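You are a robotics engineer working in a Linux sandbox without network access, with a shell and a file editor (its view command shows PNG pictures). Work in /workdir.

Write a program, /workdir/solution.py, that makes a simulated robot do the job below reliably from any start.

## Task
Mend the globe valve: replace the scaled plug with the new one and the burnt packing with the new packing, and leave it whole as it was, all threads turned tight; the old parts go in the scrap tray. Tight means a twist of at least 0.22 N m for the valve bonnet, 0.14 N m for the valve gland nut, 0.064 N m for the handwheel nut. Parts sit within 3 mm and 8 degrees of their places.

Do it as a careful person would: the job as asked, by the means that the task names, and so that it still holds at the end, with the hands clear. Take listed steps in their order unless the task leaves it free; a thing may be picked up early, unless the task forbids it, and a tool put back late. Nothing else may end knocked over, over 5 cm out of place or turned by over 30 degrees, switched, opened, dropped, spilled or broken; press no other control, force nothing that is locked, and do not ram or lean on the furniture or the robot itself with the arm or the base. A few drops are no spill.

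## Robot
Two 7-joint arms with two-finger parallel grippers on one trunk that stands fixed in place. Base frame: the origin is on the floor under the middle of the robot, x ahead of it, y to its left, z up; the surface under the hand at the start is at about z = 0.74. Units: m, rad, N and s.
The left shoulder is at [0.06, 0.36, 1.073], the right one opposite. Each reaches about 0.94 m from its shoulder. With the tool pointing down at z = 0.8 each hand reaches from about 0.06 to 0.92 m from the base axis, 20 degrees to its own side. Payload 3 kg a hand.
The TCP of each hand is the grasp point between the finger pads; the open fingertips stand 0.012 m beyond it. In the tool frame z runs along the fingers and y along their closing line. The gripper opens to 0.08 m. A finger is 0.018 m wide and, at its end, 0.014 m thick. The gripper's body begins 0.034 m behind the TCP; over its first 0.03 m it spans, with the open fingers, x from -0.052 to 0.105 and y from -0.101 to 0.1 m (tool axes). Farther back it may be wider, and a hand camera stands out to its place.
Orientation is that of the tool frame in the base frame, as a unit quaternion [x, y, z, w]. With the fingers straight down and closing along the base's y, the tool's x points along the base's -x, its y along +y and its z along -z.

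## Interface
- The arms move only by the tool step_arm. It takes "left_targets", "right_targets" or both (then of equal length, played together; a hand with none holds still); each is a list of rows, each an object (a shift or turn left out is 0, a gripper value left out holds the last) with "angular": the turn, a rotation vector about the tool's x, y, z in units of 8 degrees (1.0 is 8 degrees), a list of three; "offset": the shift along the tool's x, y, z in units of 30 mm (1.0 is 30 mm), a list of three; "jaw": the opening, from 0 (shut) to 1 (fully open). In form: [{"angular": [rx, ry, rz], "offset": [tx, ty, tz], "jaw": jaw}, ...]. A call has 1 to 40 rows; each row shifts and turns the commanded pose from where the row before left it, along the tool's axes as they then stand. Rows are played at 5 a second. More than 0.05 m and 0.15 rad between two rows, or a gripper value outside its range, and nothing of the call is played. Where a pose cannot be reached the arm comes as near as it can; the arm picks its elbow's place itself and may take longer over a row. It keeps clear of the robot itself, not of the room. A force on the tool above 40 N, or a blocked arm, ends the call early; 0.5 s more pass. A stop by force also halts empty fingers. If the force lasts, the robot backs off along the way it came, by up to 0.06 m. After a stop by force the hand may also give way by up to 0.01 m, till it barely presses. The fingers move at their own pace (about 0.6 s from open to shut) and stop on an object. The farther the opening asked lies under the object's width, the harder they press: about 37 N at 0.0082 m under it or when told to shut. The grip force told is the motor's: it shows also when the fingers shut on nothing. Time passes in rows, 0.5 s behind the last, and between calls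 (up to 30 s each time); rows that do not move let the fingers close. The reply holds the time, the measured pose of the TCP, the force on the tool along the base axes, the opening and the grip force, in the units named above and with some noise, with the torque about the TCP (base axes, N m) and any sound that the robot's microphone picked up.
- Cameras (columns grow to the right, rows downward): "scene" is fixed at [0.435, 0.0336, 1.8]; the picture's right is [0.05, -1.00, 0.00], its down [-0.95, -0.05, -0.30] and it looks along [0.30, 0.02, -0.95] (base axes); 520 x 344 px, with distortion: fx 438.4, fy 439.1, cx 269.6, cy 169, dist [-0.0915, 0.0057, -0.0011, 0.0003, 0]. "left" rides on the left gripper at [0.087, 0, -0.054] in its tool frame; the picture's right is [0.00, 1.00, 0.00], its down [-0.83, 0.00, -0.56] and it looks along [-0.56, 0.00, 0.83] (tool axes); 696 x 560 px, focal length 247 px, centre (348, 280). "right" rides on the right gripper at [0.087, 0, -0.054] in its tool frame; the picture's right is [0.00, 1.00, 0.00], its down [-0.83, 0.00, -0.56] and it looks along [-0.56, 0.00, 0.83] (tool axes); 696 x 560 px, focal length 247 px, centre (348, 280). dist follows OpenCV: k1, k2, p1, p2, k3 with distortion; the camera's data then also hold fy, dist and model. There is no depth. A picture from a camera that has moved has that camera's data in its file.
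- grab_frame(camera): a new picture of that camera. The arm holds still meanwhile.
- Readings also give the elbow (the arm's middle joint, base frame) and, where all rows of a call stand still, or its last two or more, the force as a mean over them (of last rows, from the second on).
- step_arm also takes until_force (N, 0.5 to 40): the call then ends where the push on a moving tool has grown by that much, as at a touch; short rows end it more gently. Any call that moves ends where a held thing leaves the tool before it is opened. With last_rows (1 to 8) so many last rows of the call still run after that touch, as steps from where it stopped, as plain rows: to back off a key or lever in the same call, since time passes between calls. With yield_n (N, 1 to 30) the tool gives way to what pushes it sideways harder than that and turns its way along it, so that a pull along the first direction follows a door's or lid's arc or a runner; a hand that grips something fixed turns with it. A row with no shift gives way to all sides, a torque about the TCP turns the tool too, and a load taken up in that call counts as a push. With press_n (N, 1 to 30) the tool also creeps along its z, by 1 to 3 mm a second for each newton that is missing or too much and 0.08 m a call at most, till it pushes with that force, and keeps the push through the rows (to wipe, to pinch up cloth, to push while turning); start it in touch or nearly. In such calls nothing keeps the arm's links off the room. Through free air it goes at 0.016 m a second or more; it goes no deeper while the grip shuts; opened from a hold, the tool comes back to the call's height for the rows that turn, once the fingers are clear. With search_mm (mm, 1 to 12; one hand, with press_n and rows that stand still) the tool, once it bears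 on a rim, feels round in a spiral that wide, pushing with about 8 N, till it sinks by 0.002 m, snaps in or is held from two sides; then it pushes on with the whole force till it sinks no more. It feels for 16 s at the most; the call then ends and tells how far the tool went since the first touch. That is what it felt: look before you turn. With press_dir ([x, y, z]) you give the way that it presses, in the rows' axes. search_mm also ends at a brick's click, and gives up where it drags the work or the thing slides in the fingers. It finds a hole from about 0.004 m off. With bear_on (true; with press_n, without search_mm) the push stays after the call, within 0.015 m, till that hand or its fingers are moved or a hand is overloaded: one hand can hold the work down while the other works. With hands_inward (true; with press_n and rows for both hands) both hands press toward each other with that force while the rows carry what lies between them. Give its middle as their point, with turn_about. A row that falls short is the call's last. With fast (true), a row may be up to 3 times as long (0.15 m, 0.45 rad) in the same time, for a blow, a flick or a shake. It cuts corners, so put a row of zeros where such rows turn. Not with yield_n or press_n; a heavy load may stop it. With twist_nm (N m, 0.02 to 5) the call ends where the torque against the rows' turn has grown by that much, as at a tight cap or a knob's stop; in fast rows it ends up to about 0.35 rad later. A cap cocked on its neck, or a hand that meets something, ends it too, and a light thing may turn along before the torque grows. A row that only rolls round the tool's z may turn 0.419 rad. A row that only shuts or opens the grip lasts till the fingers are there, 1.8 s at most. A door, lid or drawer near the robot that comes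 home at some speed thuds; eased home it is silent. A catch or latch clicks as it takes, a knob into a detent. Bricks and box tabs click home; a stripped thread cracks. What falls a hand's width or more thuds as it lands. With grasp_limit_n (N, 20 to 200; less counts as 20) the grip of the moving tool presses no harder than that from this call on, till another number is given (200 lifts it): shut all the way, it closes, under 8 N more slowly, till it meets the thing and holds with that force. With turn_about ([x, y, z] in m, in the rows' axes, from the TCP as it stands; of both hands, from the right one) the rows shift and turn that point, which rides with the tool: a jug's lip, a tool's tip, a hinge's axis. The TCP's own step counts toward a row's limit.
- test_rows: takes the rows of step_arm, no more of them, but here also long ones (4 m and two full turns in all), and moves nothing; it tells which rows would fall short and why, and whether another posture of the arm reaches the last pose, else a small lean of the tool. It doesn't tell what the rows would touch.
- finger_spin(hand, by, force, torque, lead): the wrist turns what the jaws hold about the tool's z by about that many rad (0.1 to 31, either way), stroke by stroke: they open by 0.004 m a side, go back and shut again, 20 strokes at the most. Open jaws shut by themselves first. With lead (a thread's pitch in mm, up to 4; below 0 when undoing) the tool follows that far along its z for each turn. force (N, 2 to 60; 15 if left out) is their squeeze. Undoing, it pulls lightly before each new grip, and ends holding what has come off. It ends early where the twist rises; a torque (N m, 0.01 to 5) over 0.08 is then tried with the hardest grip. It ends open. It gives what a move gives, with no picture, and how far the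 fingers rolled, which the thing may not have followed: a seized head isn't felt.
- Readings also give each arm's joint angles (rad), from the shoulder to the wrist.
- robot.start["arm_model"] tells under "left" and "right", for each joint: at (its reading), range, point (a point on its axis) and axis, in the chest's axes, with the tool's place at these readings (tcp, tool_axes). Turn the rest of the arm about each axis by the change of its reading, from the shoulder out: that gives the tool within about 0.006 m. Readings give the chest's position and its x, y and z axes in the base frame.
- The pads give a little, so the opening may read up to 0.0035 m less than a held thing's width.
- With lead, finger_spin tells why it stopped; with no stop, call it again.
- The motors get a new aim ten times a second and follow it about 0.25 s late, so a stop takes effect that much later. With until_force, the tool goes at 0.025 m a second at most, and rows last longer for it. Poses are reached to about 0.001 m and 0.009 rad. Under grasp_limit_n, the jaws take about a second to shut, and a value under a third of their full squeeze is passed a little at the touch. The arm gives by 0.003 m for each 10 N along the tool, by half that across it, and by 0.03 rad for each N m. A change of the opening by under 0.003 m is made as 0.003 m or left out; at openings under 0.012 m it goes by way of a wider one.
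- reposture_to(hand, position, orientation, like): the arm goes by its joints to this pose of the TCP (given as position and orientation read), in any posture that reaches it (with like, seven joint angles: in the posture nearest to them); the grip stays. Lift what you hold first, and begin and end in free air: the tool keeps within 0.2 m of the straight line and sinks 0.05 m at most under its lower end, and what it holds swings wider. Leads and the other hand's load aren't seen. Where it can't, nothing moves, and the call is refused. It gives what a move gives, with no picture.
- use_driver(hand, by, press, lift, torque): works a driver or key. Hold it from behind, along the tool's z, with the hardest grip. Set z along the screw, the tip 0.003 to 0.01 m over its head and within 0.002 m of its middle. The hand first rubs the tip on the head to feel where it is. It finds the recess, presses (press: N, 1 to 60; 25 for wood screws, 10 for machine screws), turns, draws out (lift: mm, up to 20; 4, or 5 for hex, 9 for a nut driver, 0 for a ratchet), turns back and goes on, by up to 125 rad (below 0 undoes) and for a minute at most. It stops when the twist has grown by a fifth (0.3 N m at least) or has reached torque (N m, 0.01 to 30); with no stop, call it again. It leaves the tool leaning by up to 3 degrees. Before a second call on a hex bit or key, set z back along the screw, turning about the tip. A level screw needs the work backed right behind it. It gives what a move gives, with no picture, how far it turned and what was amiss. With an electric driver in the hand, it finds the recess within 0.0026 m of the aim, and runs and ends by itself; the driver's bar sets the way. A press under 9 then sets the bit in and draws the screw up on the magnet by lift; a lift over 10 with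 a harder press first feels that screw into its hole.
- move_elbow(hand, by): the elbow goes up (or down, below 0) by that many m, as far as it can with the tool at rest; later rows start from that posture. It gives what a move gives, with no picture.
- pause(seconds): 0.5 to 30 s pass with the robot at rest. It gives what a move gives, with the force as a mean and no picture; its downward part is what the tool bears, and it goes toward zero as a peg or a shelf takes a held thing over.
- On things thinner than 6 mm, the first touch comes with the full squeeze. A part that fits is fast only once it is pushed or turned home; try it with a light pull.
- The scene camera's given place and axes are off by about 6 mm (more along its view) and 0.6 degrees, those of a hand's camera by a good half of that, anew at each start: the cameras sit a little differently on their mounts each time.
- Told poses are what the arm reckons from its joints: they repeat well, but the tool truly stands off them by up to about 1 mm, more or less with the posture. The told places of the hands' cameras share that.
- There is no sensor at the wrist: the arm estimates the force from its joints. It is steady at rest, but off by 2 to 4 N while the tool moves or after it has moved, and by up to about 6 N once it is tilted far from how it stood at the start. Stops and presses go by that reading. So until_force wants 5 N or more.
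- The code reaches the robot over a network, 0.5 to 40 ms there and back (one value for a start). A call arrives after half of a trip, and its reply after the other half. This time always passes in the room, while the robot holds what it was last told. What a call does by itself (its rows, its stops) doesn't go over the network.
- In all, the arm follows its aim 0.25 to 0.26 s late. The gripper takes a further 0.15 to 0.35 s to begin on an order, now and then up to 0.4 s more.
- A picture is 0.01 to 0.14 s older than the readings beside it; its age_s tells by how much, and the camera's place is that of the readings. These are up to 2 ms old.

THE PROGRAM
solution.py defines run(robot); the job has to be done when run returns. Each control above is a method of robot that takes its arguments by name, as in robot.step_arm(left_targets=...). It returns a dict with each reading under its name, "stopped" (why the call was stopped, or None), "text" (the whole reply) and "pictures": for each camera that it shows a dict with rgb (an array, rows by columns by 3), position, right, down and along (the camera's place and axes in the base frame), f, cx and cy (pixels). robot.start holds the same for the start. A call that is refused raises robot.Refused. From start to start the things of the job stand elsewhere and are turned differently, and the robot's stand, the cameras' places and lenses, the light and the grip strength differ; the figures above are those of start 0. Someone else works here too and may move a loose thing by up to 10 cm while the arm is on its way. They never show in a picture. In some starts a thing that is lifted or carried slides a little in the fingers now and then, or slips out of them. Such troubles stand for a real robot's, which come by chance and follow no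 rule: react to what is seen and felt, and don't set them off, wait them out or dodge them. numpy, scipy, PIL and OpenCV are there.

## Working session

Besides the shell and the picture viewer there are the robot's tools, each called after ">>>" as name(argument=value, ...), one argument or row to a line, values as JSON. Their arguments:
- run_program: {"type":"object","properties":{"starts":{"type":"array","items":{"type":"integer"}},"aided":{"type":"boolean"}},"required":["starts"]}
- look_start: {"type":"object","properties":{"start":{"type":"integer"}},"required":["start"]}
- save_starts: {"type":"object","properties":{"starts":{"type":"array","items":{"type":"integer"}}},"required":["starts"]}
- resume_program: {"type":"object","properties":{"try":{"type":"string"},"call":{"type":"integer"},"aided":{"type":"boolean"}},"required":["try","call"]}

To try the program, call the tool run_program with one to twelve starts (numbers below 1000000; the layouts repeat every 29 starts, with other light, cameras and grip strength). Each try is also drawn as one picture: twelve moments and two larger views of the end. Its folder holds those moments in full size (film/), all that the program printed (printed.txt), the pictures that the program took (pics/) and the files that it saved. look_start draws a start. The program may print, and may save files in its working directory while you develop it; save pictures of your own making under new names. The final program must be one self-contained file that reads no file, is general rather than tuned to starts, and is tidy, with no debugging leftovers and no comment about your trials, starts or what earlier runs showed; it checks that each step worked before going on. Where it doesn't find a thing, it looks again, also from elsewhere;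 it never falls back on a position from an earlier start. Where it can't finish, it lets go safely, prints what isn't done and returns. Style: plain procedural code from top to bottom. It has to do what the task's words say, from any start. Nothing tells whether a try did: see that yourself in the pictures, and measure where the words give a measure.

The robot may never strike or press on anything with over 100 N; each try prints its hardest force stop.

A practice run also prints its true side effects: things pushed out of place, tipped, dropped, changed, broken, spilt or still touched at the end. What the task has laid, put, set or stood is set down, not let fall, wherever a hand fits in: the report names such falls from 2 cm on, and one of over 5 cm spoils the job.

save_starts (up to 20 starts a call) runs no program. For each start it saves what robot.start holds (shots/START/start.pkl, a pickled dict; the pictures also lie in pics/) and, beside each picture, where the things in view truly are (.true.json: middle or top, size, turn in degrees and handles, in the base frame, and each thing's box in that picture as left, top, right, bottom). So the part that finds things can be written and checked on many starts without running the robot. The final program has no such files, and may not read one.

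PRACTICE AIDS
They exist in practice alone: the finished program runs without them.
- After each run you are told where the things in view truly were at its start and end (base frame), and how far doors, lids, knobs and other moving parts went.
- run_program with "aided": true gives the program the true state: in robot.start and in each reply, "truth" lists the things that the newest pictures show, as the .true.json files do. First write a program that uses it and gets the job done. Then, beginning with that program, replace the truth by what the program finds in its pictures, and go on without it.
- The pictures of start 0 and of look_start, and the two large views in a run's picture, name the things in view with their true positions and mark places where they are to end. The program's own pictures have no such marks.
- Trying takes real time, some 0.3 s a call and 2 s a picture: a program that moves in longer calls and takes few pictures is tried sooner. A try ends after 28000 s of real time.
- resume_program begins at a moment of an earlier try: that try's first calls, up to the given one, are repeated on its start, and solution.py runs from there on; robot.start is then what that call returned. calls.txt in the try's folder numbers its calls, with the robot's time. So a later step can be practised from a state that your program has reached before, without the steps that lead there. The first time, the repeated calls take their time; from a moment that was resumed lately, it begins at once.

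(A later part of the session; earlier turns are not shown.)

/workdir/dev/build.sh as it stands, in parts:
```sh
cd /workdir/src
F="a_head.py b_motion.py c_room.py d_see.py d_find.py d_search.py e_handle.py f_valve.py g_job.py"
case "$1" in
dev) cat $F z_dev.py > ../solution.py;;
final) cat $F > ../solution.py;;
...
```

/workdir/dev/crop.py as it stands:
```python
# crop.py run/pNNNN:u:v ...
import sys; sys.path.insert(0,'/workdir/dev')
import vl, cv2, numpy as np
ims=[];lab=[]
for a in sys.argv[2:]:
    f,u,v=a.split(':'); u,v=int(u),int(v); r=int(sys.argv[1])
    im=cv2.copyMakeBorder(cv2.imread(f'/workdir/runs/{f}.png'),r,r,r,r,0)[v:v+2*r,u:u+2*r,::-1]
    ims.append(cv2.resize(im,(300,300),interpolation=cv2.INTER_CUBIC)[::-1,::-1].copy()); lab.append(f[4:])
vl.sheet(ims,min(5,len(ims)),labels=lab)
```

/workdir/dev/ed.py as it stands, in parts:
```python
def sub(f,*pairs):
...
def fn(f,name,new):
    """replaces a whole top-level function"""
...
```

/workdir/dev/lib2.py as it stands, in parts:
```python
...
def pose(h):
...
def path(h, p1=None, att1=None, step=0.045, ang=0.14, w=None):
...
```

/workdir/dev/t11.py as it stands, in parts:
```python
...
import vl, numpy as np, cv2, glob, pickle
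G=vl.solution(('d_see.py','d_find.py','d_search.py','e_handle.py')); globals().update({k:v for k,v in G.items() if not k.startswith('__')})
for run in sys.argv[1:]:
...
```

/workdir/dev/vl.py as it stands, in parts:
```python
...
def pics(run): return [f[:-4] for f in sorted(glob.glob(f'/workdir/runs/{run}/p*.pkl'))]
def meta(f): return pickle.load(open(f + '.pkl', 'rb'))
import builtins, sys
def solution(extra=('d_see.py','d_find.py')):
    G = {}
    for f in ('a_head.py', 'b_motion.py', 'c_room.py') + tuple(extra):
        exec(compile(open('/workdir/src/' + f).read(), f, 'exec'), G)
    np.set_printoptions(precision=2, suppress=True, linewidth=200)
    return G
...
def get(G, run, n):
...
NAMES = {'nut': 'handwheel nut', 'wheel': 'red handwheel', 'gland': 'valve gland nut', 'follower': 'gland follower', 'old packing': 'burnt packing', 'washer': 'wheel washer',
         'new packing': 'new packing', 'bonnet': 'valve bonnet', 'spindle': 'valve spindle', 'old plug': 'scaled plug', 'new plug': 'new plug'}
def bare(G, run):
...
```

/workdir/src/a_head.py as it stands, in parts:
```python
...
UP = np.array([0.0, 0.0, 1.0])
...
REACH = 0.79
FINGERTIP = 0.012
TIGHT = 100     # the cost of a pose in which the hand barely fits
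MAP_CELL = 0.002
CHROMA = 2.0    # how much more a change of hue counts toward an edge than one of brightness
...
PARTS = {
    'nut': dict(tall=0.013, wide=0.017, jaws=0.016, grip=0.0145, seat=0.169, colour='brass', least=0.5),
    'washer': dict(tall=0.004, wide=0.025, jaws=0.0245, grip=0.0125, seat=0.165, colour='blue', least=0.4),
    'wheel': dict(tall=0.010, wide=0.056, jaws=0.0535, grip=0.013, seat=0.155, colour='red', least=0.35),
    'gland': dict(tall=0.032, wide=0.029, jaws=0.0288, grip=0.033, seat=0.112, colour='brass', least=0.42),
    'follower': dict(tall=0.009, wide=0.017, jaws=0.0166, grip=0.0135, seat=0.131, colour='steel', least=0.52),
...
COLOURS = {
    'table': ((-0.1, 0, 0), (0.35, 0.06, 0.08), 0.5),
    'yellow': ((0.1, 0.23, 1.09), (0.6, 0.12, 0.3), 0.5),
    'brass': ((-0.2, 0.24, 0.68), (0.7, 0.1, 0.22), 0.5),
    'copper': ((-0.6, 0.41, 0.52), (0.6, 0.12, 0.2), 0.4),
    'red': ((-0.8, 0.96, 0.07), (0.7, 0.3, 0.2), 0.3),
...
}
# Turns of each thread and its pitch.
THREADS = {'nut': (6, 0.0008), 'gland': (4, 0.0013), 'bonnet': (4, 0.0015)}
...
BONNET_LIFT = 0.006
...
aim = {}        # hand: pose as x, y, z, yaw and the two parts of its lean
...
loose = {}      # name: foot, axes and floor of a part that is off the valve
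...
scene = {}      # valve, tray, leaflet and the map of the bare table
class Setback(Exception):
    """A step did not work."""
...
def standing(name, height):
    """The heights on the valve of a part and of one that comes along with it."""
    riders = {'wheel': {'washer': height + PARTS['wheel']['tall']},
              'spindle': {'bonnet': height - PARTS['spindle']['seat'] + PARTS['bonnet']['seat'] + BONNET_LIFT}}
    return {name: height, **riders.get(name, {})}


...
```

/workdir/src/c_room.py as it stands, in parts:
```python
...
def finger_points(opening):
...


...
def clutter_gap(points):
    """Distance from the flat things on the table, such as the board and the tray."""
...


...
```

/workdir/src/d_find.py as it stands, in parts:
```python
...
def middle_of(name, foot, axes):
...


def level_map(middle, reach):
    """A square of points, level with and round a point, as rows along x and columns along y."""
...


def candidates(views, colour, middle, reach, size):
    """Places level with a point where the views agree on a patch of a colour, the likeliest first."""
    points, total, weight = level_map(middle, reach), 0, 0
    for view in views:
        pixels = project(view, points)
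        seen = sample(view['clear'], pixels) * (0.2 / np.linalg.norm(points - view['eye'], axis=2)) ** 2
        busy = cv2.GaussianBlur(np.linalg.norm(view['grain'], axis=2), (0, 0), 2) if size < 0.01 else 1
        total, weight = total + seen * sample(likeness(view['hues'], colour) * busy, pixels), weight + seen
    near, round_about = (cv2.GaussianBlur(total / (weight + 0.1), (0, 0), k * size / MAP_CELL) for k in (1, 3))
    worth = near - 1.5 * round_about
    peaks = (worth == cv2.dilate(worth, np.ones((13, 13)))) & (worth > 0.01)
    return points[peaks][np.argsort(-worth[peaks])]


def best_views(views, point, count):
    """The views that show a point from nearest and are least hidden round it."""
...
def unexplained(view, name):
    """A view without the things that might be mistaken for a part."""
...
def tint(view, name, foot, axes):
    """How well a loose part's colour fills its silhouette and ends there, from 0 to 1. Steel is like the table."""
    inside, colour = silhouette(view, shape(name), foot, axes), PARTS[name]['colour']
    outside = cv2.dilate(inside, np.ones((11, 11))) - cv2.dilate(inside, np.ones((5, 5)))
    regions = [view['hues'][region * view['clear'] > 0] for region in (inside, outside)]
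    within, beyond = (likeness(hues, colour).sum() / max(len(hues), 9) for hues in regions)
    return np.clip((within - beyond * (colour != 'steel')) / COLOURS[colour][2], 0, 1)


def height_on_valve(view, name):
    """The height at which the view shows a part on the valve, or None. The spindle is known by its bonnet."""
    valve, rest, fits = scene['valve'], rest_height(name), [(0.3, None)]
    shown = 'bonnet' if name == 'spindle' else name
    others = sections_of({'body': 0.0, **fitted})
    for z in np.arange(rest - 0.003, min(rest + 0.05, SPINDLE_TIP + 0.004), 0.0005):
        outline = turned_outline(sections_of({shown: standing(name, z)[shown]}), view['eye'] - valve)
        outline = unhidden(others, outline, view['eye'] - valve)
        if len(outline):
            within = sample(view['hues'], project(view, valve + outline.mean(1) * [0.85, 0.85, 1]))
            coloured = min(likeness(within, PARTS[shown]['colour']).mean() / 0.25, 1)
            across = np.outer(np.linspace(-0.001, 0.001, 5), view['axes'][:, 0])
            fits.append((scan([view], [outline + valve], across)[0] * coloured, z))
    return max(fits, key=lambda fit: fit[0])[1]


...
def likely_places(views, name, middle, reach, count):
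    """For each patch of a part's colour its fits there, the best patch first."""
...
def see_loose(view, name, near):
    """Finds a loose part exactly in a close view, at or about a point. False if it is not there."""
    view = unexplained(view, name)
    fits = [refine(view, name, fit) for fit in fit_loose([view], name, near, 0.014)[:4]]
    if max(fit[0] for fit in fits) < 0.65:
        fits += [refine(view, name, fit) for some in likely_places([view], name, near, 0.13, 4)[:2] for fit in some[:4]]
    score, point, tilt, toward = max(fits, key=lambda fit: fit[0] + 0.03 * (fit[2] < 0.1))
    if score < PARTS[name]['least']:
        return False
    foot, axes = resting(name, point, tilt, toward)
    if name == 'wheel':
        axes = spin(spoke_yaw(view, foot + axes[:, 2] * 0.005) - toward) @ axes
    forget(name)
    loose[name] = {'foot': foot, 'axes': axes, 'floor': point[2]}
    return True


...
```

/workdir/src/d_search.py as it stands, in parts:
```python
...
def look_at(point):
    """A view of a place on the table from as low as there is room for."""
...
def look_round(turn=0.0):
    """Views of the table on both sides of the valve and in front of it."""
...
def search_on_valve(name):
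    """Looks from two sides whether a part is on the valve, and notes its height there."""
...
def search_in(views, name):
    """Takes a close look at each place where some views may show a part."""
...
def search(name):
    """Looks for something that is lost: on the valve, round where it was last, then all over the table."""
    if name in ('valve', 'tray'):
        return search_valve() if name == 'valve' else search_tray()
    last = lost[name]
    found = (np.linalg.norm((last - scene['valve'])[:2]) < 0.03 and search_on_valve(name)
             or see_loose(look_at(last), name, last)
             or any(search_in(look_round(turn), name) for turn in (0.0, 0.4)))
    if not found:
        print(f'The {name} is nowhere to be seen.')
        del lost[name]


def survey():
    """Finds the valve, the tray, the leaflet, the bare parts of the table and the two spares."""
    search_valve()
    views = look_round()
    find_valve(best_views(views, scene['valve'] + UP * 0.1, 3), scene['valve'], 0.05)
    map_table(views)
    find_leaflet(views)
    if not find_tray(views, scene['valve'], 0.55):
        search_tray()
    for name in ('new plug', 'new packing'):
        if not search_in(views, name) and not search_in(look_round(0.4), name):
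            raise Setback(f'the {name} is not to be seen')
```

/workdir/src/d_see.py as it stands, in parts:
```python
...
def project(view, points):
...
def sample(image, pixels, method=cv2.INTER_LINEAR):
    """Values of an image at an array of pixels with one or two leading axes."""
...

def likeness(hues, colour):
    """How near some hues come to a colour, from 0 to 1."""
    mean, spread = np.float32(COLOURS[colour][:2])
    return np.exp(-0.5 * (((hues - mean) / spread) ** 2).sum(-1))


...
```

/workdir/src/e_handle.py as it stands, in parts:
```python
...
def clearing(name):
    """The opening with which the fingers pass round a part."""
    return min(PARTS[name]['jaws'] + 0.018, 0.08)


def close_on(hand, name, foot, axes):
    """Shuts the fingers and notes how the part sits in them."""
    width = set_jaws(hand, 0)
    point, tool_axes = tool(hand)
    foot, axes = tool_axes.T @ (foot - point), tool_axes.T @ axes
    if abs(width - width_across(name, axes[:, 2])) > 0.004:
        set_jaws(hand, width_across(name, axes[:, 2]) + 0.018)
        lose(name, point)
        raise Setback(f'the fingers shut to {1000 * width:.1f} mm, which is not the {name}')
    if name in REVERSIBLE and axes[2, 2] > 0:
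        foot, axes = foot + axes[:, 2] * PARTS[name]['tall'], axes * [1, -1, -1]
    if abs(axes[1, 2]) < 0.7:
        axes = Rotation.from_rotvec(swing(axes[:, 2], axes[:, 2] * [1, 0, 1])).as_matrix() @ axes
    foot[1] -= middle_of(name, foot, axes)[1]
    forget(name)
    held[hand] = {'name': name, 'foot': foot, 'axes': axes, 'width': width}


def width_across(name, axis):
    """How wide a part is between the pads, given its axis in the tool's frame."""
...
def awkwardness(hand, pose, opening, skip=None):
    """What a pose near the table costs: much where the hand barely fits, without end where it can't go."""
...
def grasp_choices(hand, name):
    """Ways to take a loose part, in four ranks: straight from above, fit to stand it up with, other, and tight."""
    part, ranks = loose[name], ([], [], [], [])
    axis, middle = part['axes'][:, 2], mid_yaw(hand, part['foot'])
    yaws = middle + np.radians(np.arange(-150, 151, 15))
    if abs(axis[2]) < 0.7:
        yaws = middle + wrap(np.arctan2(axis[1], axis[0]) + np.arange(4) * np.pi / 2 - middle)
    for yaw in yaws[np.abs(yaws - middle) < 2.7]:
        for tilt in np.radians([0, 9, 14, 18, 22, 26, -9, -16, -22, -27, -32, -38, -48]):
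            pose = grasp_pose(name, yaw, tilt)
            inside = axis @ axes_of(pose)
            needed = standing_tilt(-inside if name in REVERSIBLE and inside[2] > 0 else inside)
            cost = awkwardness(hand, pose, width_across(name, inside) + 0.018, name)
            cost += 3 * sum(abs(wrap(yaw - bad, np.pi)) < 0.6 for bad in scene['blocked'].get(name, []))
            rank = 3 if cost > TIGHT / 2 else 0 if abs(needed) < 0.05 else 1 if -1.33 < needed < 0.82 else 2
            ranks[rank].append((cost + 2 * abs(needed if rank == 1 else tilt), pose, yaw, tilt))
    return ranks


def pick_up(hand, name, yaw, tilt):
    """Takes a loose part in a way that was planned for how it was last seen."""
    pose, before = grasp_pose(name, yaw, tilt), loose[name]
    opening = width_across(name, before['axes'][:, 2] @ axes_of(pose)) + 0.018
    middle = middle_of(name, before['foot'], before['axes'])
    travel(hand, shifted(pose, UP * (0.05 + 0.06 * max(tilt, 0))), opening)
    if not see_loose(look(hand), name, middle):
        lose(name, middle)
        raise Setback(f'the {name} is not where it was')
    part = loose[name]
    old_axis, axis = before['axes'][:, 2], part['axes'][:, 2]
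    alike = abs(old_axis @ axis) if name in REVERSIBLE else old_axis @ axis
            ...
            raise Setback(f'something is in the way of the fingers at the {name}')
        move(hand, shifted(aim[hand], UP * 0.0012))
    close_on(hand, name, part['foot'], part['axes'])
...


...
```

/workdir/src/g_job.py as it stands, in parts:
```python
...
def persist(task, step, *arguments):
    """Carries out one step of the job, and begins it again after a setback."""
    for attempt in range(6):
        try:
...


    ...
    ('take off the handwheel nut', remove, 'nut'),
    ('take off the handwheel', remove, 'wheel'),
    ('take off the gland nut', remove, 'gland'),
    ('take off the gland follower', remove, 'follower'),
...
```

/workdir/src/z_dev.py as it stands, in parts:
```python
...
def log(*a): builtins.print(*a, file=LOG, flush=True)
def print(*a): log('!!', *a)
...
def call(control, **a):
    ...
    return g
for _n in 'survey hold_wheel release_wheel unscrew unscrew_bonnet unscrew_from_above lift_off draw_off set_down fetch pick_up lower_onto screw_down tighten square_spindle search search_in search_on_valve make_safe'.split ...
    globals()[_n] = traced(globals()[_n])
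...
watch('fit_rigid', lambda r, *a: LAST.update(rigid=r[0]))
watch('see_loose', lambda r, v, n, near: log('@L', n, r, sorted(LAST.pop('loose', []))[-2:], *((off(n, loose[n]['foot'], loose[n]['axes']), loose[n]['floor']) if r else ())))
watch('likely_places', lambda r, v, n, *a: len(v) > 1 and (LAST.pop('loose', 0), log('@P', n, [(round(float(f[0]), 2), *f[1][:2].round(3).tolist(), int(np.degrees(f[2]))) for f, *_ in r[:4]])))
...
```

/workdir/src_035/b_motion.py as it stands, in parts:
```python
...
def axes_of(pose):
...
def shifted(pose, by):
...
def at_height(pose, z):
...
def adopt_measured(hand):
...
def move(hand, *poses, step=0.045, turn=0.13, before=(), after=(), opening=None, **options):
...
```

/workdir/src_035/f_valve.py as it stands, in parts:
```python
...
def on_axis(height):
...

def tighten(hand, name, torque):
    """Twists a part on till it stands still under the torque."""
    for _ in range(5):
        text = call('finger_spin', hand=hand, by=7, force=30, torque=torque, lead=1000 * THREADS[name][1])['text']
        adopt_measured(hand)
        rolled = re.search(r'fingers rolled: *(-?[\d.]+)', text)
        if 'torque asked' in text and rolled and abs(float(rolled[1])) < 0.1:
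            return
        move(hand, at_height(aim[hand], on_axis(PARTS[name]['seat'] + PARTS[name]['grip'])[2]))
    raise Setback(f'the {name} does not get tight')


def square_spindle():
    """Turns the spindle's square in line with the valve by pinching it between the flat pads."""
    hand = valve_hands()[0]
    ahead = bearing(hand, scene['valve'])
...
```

```bash
cd /workdir; python - <<'E'
import sys; sys.path.insert(0,'dev')
from ed import *
sub('a_head.py',
("""    riders = {'wheel': {'washer': height + PARTS['wheel']['tall']},
              'spindle': {'bonnet': height - PARTS['spindle']['seat'] + PARTS['bonnet']['seat'] + BONNET_LIFT}}
    return {name: height, **riders.get(name, {})}
""","""    bonnet = height - PARTS['spindle']['seat'] + PARTS['bonnet']['seat'] + BONNET_LIFT
    return {name: height, 'bonnet': bonnet} if name == 'spindle' else {name: height}
"""),
('"""The heights on the valve of a part and of one that comes along with it."""','"""The height on the valve of a part and, with the spindle, of the bonnet that comes along with it."""'),
("jaws=0.0245, grip=0.0125","jaws=0.0245, grip=0.0115"),
("# Turns of each thread","SHADES = (0.0, 0.3, 0.6)    # how much the hand's shadow may take off the brightness\n# Turns of each thread"))
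sub('d_see.py',
('''def likeness(hues, colour):
    """How near some hues come to a colour, from 0 to 1."""
    mean, spread = np.float32(COLOURS[colour][:2])
''','''def likeness(hues, colour, shade=0.0):
    """How near some hues come to a colour in some depth of shadow, from 0 to 1."""
    mean, spread = np.float32(COLOURS[colour][:2])
    mean[0] -= shade
'''))
sub('d_find.py',
("""    within, beyond = (likeness(hues, colour).sum() / max(len(hues), 9) for hues in regions)
    return np.clip((within - beyond * (colour != 'steel')) / COLOURS[colour][2], 0, 1)
""","""    within, beyond = (np.array([likeness(hues, colour, shade).sum() / max(len(hues), 9) for shade in SHADES])
                      for hues in regions)
    return np.clip((within - beyond * (colour != 'steel')).max() / COLOURS[colour][2], 0, 1)
"""),
("""            coloured = min(likeness(within, PARTS[shown]['colour']).mean() / 0.25, 1)
""","""            coloured = min(max(likeness(within, PARTS[shown]['colour'], shade).mean() for shade in SHADES) / 0.25, 1)
"""))
fn('d_find.py','candidates','''
def candidates(views, colour, middle, reach, size):
    """Places level with a point where the views agree on a patch of a colour, the likeliest first."""
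    points, total, weight = level_map(middle, reach), 0, 0
    for view in views:
        pixels = project(view, points)
        seen = sample(view['clear'], pixels) * (0.2 / np.linalg.norm(points - view['eye'], axis=2)) ** 2
        busy = cv2.GaussianBlur(np.linalg.norm(view['grain'], axis=2), (0, 0), 2) if size < 0.01 else 1
        alike = np.dstack([likeness(view['hues'], colour, shade) * busy for shade in SHADES])
        total, weight = total + seen[..., None] * sample(alike, pixels), weight + seen[..., None]
    near, round_about = (cv2.GaussianBlur(total / (weight + 0.1), (0, 0), k * size / MAP_CELL) for k in (1, 3))
    worth = (near - 1.5 * round_about).max(2)
    peaks = (worth == cv2.dilate(worth, np.ones((13, 13)))) & (worth > 0.01)
    return points[peaks][np.argsort(-worth[peaks])]
''')
sub('e_handle.py',
("move(hand, shifted(aim[hand], UP * 0.0012))","move(hand, shifted(aim[hand], UP * min(0.0012, PARTS[name]['tall'] / 10)))"),
("""            cost = awkwardness(hand, pose, width_across(name, inside) + 0.018, name)
""","""            opening = width_across(name, inside) + CLEARANCE
            tips = finger_points(opening) @ axes_of(pose).T + pose[:3]
            cost = awkwardness(hand, pose, opening, name) + 6 * np.mean(clutter_gap(tips) < -0.01)
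"""))
s=open('src/e_handle.py').read().replace('+ 0.018,','+ CLEARANCE,').replace('+ 0.018)','+ CLEARANCE)').replace("+ 0.018\n","+ CLEARANCE\n"); open('src/e_handle.py','w').write(s)
sub('a_head.py',("FINGERTIP = 0.012\n","FINGERTIP = 0.012\nCLEARANCE = 0.014   # how much wider than a part the fingers open to pass round it\n"))
fn('f_valve.py','tighten','''
def tighten(hand, name, torque):
    """Twists a part on till it stands still under the torque, or gives no more than the pads do three times over."""
    firm = 0
    for _ in range(7):
        text = call('finger_spin', hand=hand, by=7, force=30, torque=torque, lead=1000 * THREADS[name][1])['text']
        adopt_measured(hand)
        told = re.search(r'fingers rolled: *(-?[\\d.]+)', text)
        rolled = abs(float(told[1])) if told and 'torque asked' in text else np.inf
        firm = firm + 1 if rolled < 0.45 else 0
        if rolled < 0.1 or firm == 3:
            return
        move(hand, at_height(aim[hand], on_axis(PARTS[name]['seat'] + PARTS[name]['grip'])[2]))
    raise Setback(f'the {name} does not get tight')
''')
sub('g_job.py',("for attempt in range(6):","for attempt in range(10):"),
("    ('take off the handwheel', remove, 'wheel'),\n","    ('take off the washer', remove, 'washer'),\n    ('take off the handwheel', remove, 'wheel'),\n"))
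E
grep -n "0.018\|CLEARANCE" src/e_handle.py | cut -c1-150
cat > dev/t12.py <<'E'
# see_loose for one part in all close views of some runs
import sys,time; sys.path.insert(0,'/workdir/dev')
import vl, numpy as np
G=vl.solution(); globals().update({k:v for k,v in G.items() if not k.startswith('__')})
S=[]; _r=G['refine']
def ref(*a): r=_r(*a); S.append(r); return r
G['refine']=ref; name=sys.argv[1]
for run in sys.argv[2:]:
  o=[]
  for f in vl.pics(run):
    m=vl.meta(f); t=m['known'].get(vl.NAMES[name])
    if not t or not any(x in m['tag'] for x in ('pick_up','look_at')) or m['held']: continue
    c=np.array(t['centre'])
    if c[2]>0.8 or np.linalg.norm((np.array(m['state'][m['hand']+'_position'])-c)[:2])>0.09: continue
    d,v=vl.get(G,run,f); vl.bare(G,run); S.clear(); ok=see_loose(v,name,c+[0.003,0.004,0]); s=max(x[0] for x in S)
    o.append('%s:%.2f'%(f[-3:],s)+('/%.1f/%.0f'%(np.linalg.norm(middle_of(name,loose[name]['foot'],loose[name]['axes'])-c)*1000,np.degrees(np.arccos(loose[name]['axes'][2,2]))) if ok else ' NO'))
    if len(o)>4: break
  print(run[4:],*o)
E
python dev/t12.py "new packing" 036_start0 036_start5 036_start12 036_start2 036_start3 036_start18 035_start20
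```

```text
7:    return min(PARTS[name]['jaws'] + CLEARANCE, 0.08)
16:        set_jaws(hand, width_across(name, axes[:, 2]) + CLEARANCE)
45:    set_jaws(hand, grip['width'] + CLEARANCE)
114:            opening = width_across(name, inside) + CLEARANCE
126:    opening = width_across(name, before['axes'][:, 2] @ axes_of(pose)) + CLEARANCE
173:        choices.append((awkwardness(hand, pose, held[hand]['width'] + CLEARANCE) + pointing, pose, yaw))
188:    travel(hand, shifted(pose, UP * (0.018 + BONNET_HANG * (name == 'spindle'))))
228:                set_jaws(hand, reading(hand, 'opening') + CLEARANCE)
start0 057:0.73/0.7/0 479:0.80/0.7/0 485:0.76/0.8/0 492:0.82/0.7/0 498:0.75/0.8/0
start5 057:0.83/0.5/0 389:0.83/0.6/0 395:0.83/0.9/0 402:0.80/0.6/0 408:0.84/0.8/0
start12 057:0.51/2.2/90 411:0.53/1.1/90 418:0.65/0.7/90 424:0.51/2.1/90 431:0.66/0.6/90
start2 057:0.83/0.7/0 393:0.87/0.6/0 400:0.82/0.8/0 409:0.86/0.7/0
start3 510:0.82/0.7/0 523:0.82/0.7/0 547:0.85/1.7/0
start18 051:0.52/8.0/90 057:0.72/1.8/0 333:0.82/1.6/0 411:0.84/1.6/0 420:0.80/1.8/0
start20 055:0.64/1.4/90 402:0.54/0.8/90 426:0.57/0.8/90 453:0.83/0.8/0
```

```bash
cd /workdir; (timeout 560 python dev/t9.py 0.3 036_start2 > /tmp/a.txt 2>&1 &) ; timeout 560 python dev/t11.py 036_start0 036_start2 036_start3 036_start5 036_start12 036_start19 036_start8 035_start20| grep "new pack\|start"; sleep 20; grep -v "False) [0-9]" /tmp/a.txt
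```

```text
036_start0 True [-0.7   0.78] 0.0 0.0
   new packing 0 [(0.65, 0, 0), (0.27, 155, 90), (0.26, 183, 90), (0.13, 64, 90)]
036_start2 True [-0.67  0.81] 0.0 0.0
   new packing 0 [(0.73, 0, 0), (0.32, 198, 90), (0.32, 113, 90), (0.31, 131, 90)]
036_start3 True [-1.09  0.78] 0.0 0.0
   new packing 0 [(0.48, 5, 90), (0.32, 221, 90), (0.21, 97, 90), (0.14, 141, 90)]
036_start5 True [1.72 0.39] 0.0 0.0
   new packing 0 [(0.76, 3, 0), (0.3, 50, 90), (0.21, 372, 90), (0.2, 296, 90)]
036_start12 True [-0.7  0. ] 0.0 0.0
   new packing 90 [(0.47, 12, 90), (0.25, 757, 90), (0.22, 71, 90), (0.19, 198, 90)]
036_start19 True [0.52 0.  ] 0.0 0.0
   new packing 0 [(0.84, 0, 0), (0.22, 352, 90), (0.17, 396, 90), (0.15, 353, 90)]
036_start8 True [0.1  0.81] 0.0 0.0
   new packing 0 [(0.62, 1, 0), (0.4, 282, 90), (0.38, 357, 90), (0.36, 303, 90)]
035_start20 True [-1.9  -0.81] 0.0 0.0
   new packing 90 [(0.53, 2, 90), (0.37, 584, 90), (0.17, 166, 90), (0.16, 167, 90)]
NEG 036_start2/p0393 old packing 0.53 [0.62 0.35 0.75] [335.63  44.72] 0
NEG 036_start2/p0462 follower 0.55 [ 0.5  -0.07  0.74] [366.24 282.15] 90
neg wheel 7 [0. 0. 0.]
neg gland 6 [0.17 0.23 0.24]
neg new packing 4 [0.03 0.13 0.27]
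neg new plug 6 [0.05 0.07 0.08]
neg spindle 5 [0.03 0.03 0.04]
neg old packing 2 [0.44 0.53]
neg old plug 2 [0.02 0.05]
neg nut 1 [0.42]
neg follower 2 [0.42 0.55]
83.08944869041443
```

```bash
cd /workdir; python - <<'E'
import sys; sys.path.insert(0,'dev')
from ed import *
sub('d_find.py',
('"""Finds a loose part exactly in a close view, at or about a point. False if it is not there."""','"""Finds a loose part exactly in a close view, at or about a point. Its score, or zero if it is not there."""'),
("""    if score < PARTS[name]['least']:
        return False
""","""    if score < PARTS[name]['least']:
        return 0.0
"""),
("""    loose[name] = {'foot': foot, 'axes': axes, 'floor': point[2]}
    return True
""","""    loose[name] = {'foot': foot, 'axes': axes, 'floor': point[2]}
    return score
"""))
fn('d_search.py','search_in','''
def promising(views, name):
    """The places on the table where some views may show a part."""
    places = likely_places([unexplained(view, name) for view in views], name, scene['valve'], 0.55, 10)
    return [fits[0][1] for fits in places[:4] if fits[0][0] > 0.15]


def search_table(name, first):
    """Takes a close look at some places, then all over the table, till it sees a part beyond doubt or has seen all."""
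    best, sighting = 0.0, None
    for turn in (None, 0.0, 0.4):
        for place in first if turn is None else promising(look_round(turn), name):
            score = see_loose(look_at(place), name, place)
            if score > PARTS[name]['least'] + 0.15:
                return True
            if score > best:
                best, sighting = score, loose[name]
        if sighting and turn is not None:
            loose[name] = sighting
            return True
    return False
''')
sub('d_search.py',
("""    found = (np.linalg.norm((last - scene['valve'])[:2]) < 0.03 and search_on_valve(name)
             or see_loose(look_at(last), name, last)
             or any(search_in(look_round(turn), name) for turn in (0.0, 0.4)))
    if not found:
""","""    on_valve = np.linalg.norm((last - scene['valve'])[:2]) < 0.03 and search_on_valve(name)
    if not on_valve and not search_table(name, [last]):
"""),
("if not search_in(views, name) and not search_in(look_round(0.4), name):","if not search_table(name, promising(views, name)):"))
sub('z_dev.py',("search search_in search_on_valve","search search_table search_on_valve"),("log('@L', n, r, ","log('@L', n, bool(r), "))
E
sh dev/build.sh dev; python dev/crop.py 40 036_start2/p0462:366:282 036_start2/p0393:335:44; sed -n 84,122p runs/036_start0/log.txt | cut -c1-175
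```

```text
unused {'os', 'time'}
lines 1695 long []
   #95 [136] r step n=14  p=[0.7343 0.0293 0.9279] yaw=-57 t=0 d=[ 0.1 -0.6 -0.4] F=[-1.2, -1.9, -1.0] Mz=-0.06 w=0.016 q3=-0.1 q7=1.5
   #96 [139] r step n=13  p=[0.7342 0.0292 0.9281] yaw=220 t=0 d=[ 0.  -0.7 -0.2] F=[-0.3, 0.1, -1.3] Mz=-0.07 w=0.016 q3=0.6 q7=-3.1
   #97 [141] r step n=4  p=[0.7342 0.0295 0.9326] yaw=220 t=0 d=[ 0.  -0.4 -0.2] F=[-0.8, -0.4, -2.5] Mz=-0.14 w=0.016 q3=0.6 q7=-3.1
  #98 [141] r step n=1  p=[0.7341 0.0295 0.9325] yaw=220 t=0 d=[-0.1 -0.4 -0.3] F=[-0.8, -0.5, -2.5] Mz=-0.14 w=0.016 q3=0.6 q7=-3.1
 > draw_off right t=141
   #99 [142] r step n=2 {'until_force': 14} p=[0.7342 0.0294 0.938 ] yaw=220 t=0 d=[ 0.  -0.5 -0.2] F=[-0.5, -0.8, -2.8] Mz=-0.13 w=0.016 q3=0.6 q7=-3.1
> release_wheel t=142
  #100 [143] r step n=1  p=[0.7344 0.0289 0.9692] yaw=220 t=0 d=[ 0.2 -1.  -0.8] F=[0.3, -0.1, 0.5] Mz=0.08 w=0.0088 q3=0.6 q7=-3.1
 < Setback release_wheel the nut slipped in the fingers
!! Setback while trying to take off the handwheel nut: the nut slipped in the fingers.
> make_safe t=143
 > release_wheel t=143
   #101 [143] r step n=2  p=[0.7344 0.0298 0.9742] yaw=220 t=0 d=[  0.    0.9 -55.8] F=[0.3, -0.6, -0.5] Mz=-0.04 w=0.0 q3=0.6 q7=-3.1
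        | stopped in row 1 (right hand): the held thing left the tool; the commanded pose is now the measured one
  < Setback release_wheel the right arm did not get through: stopped in row 1 (right hand): the held thing left the tool; the commanded pose is now the measured one
 < Setback make_safe the right arm did not get through: stopped in row 1 (right hand): the held thing left the tool; the commanded pose is now the measured one
!! Setback while trying to take off the handwheel nut: the right arm did not get through: stopped in row 1 (right hand): the held thing left the tool; the commanded pose is no
> make_safe t=143
  #102 [144] r step n=1  p=[0.7345 0.0299 0.974 ] yaw=220 t=0 d=[ 0.1  0.1 -0.2] F=[0.4, 0.1, 0.1] Mz=-0.03 w=0.018 q3=0.6 q7=-3.1
 > release_wheel t=144
   #103 [145] r step n=1  p=[0.7339 0.0299 1.0303] yaw=220 t=0 d=[-0.5  0.1  0.3] F=[-1.2, -1.0, 0.4] Mz=-0.03 w=0.018 q3=0.6 q7=-3.2
   #105 [146] r step n=1  p=[0.7341 0.0301 1.0492] yaw=220 t=0 d=[-0.3  0.3 -0.8] F=[0.6, 0.3, -0.8] Mz=-0.08 w=0.018 q3=0.6 q7=-3.2
   #106 [147] r repo n=0  p=[0.7343 0.0295 1.0497] yaw=220 t=0 d=[-0.1 -0.3 -0.3] F=[0.6, 0.5, -0.3] Mz=-0.07 w=0.018 q3=0.5 q7=-3.2
   #108 [151] r step n=13  p=[ 0.4208 -0.3987  1.1035] yaw=0 t=0 d=[0.8 1.3 0.5] F=[-2.2, -0.4, 0.0] Mz=-0.07 w=0.018 q3=0.3 q7=-0.3
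   #109 [152] l step n=1  p=[0.7342 0.0335 0.8982] yaw=-80 t=84 d=[ 0.3 -0.   0.2] F=[-2.2, -2.1, 0.0] Mz=0.27 w=0.0796 q3=0.6 q7=-2.5
   #110 [153] l step n=2  p=[0.7228 0.1024 0.9281] yaw=-80 t=84 d=[ 1.  -0.1  0.1] F=[-1.1, -1.7, -0.5] Mz=0.17 w=0.0796 q3=0.5 q7=-2.5
   #111 [154] l step n=1  p=[0.722  0.1027 0.9698] yaw=-80 t=84 d=[ 0.2  0.2 -0.2] F=[-0.5, -0.8, -0.9] Mz=0.11 w=0.0796 q3=0.6 q7=-2.4
   #112 [155] l step n=1  p=[0.7233 0.1027 1.0289] yaw=-80 t=84 d=[ 1.5  0.2 -1.1] F=[-1.3, -1.5, -0.7] Mz=0.18 w=0.0796 q3=0.6 q7=-2.3
   #114 [158] l step n=8  p=[0.4208 0.4006 1.1035] yaw=0 t=0 d=[1.  0.6 0.5] F=[-0.3, 0.5, -1.3] Mz=-0.1 w=0.0796 q3=0.5 q7=-0.4
> search nut t=158
 > search_on_valve nut t=158
   #116 [161] r step n=10  p=[0.7351 0.0285 0.9716] yaw=30 t=0 d=[ 0.9 -1.4  1.6] F=[-1.4, 1.3, 1.4] Mz=-0.09 w=0.0801 q3=0.5 q7=0.2
   #117 [163] r step n=1  p=[0.7342 0.0308 0.9462] yaw=30 t=0 d=[0.  0.9 0.7] F=[-0.2, -1.9, 0.1] Mz=0.09 w=0.0801 q3=0.5 q7=0.2
   #119 pic right
@V 0.63 [0.7342 0.0299] [-0.8 -0.1]
@H nut 5.5 None 0.5
> hold_wheel left t=164
  #120 [166] r step n=2  p=[0.734  0.0302 1.0297] yaw=30 t=0 d=[-0.2  0.3 -0.3] F=[-0.3, 1.7, -1.2] Mz=-0.04 w=0.0801 q3=0.5 q7=0.1
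  #122 [169] r step n=9  p=[ 0.4214 -0.4     1.1034] yaw=0 t=0 d=[ 1.4 -0.   0.4] F=[-0.5, 1.4, -1.8] Mz=-0.1 w=0.0801 q3=0.3 q7=-0.3
```

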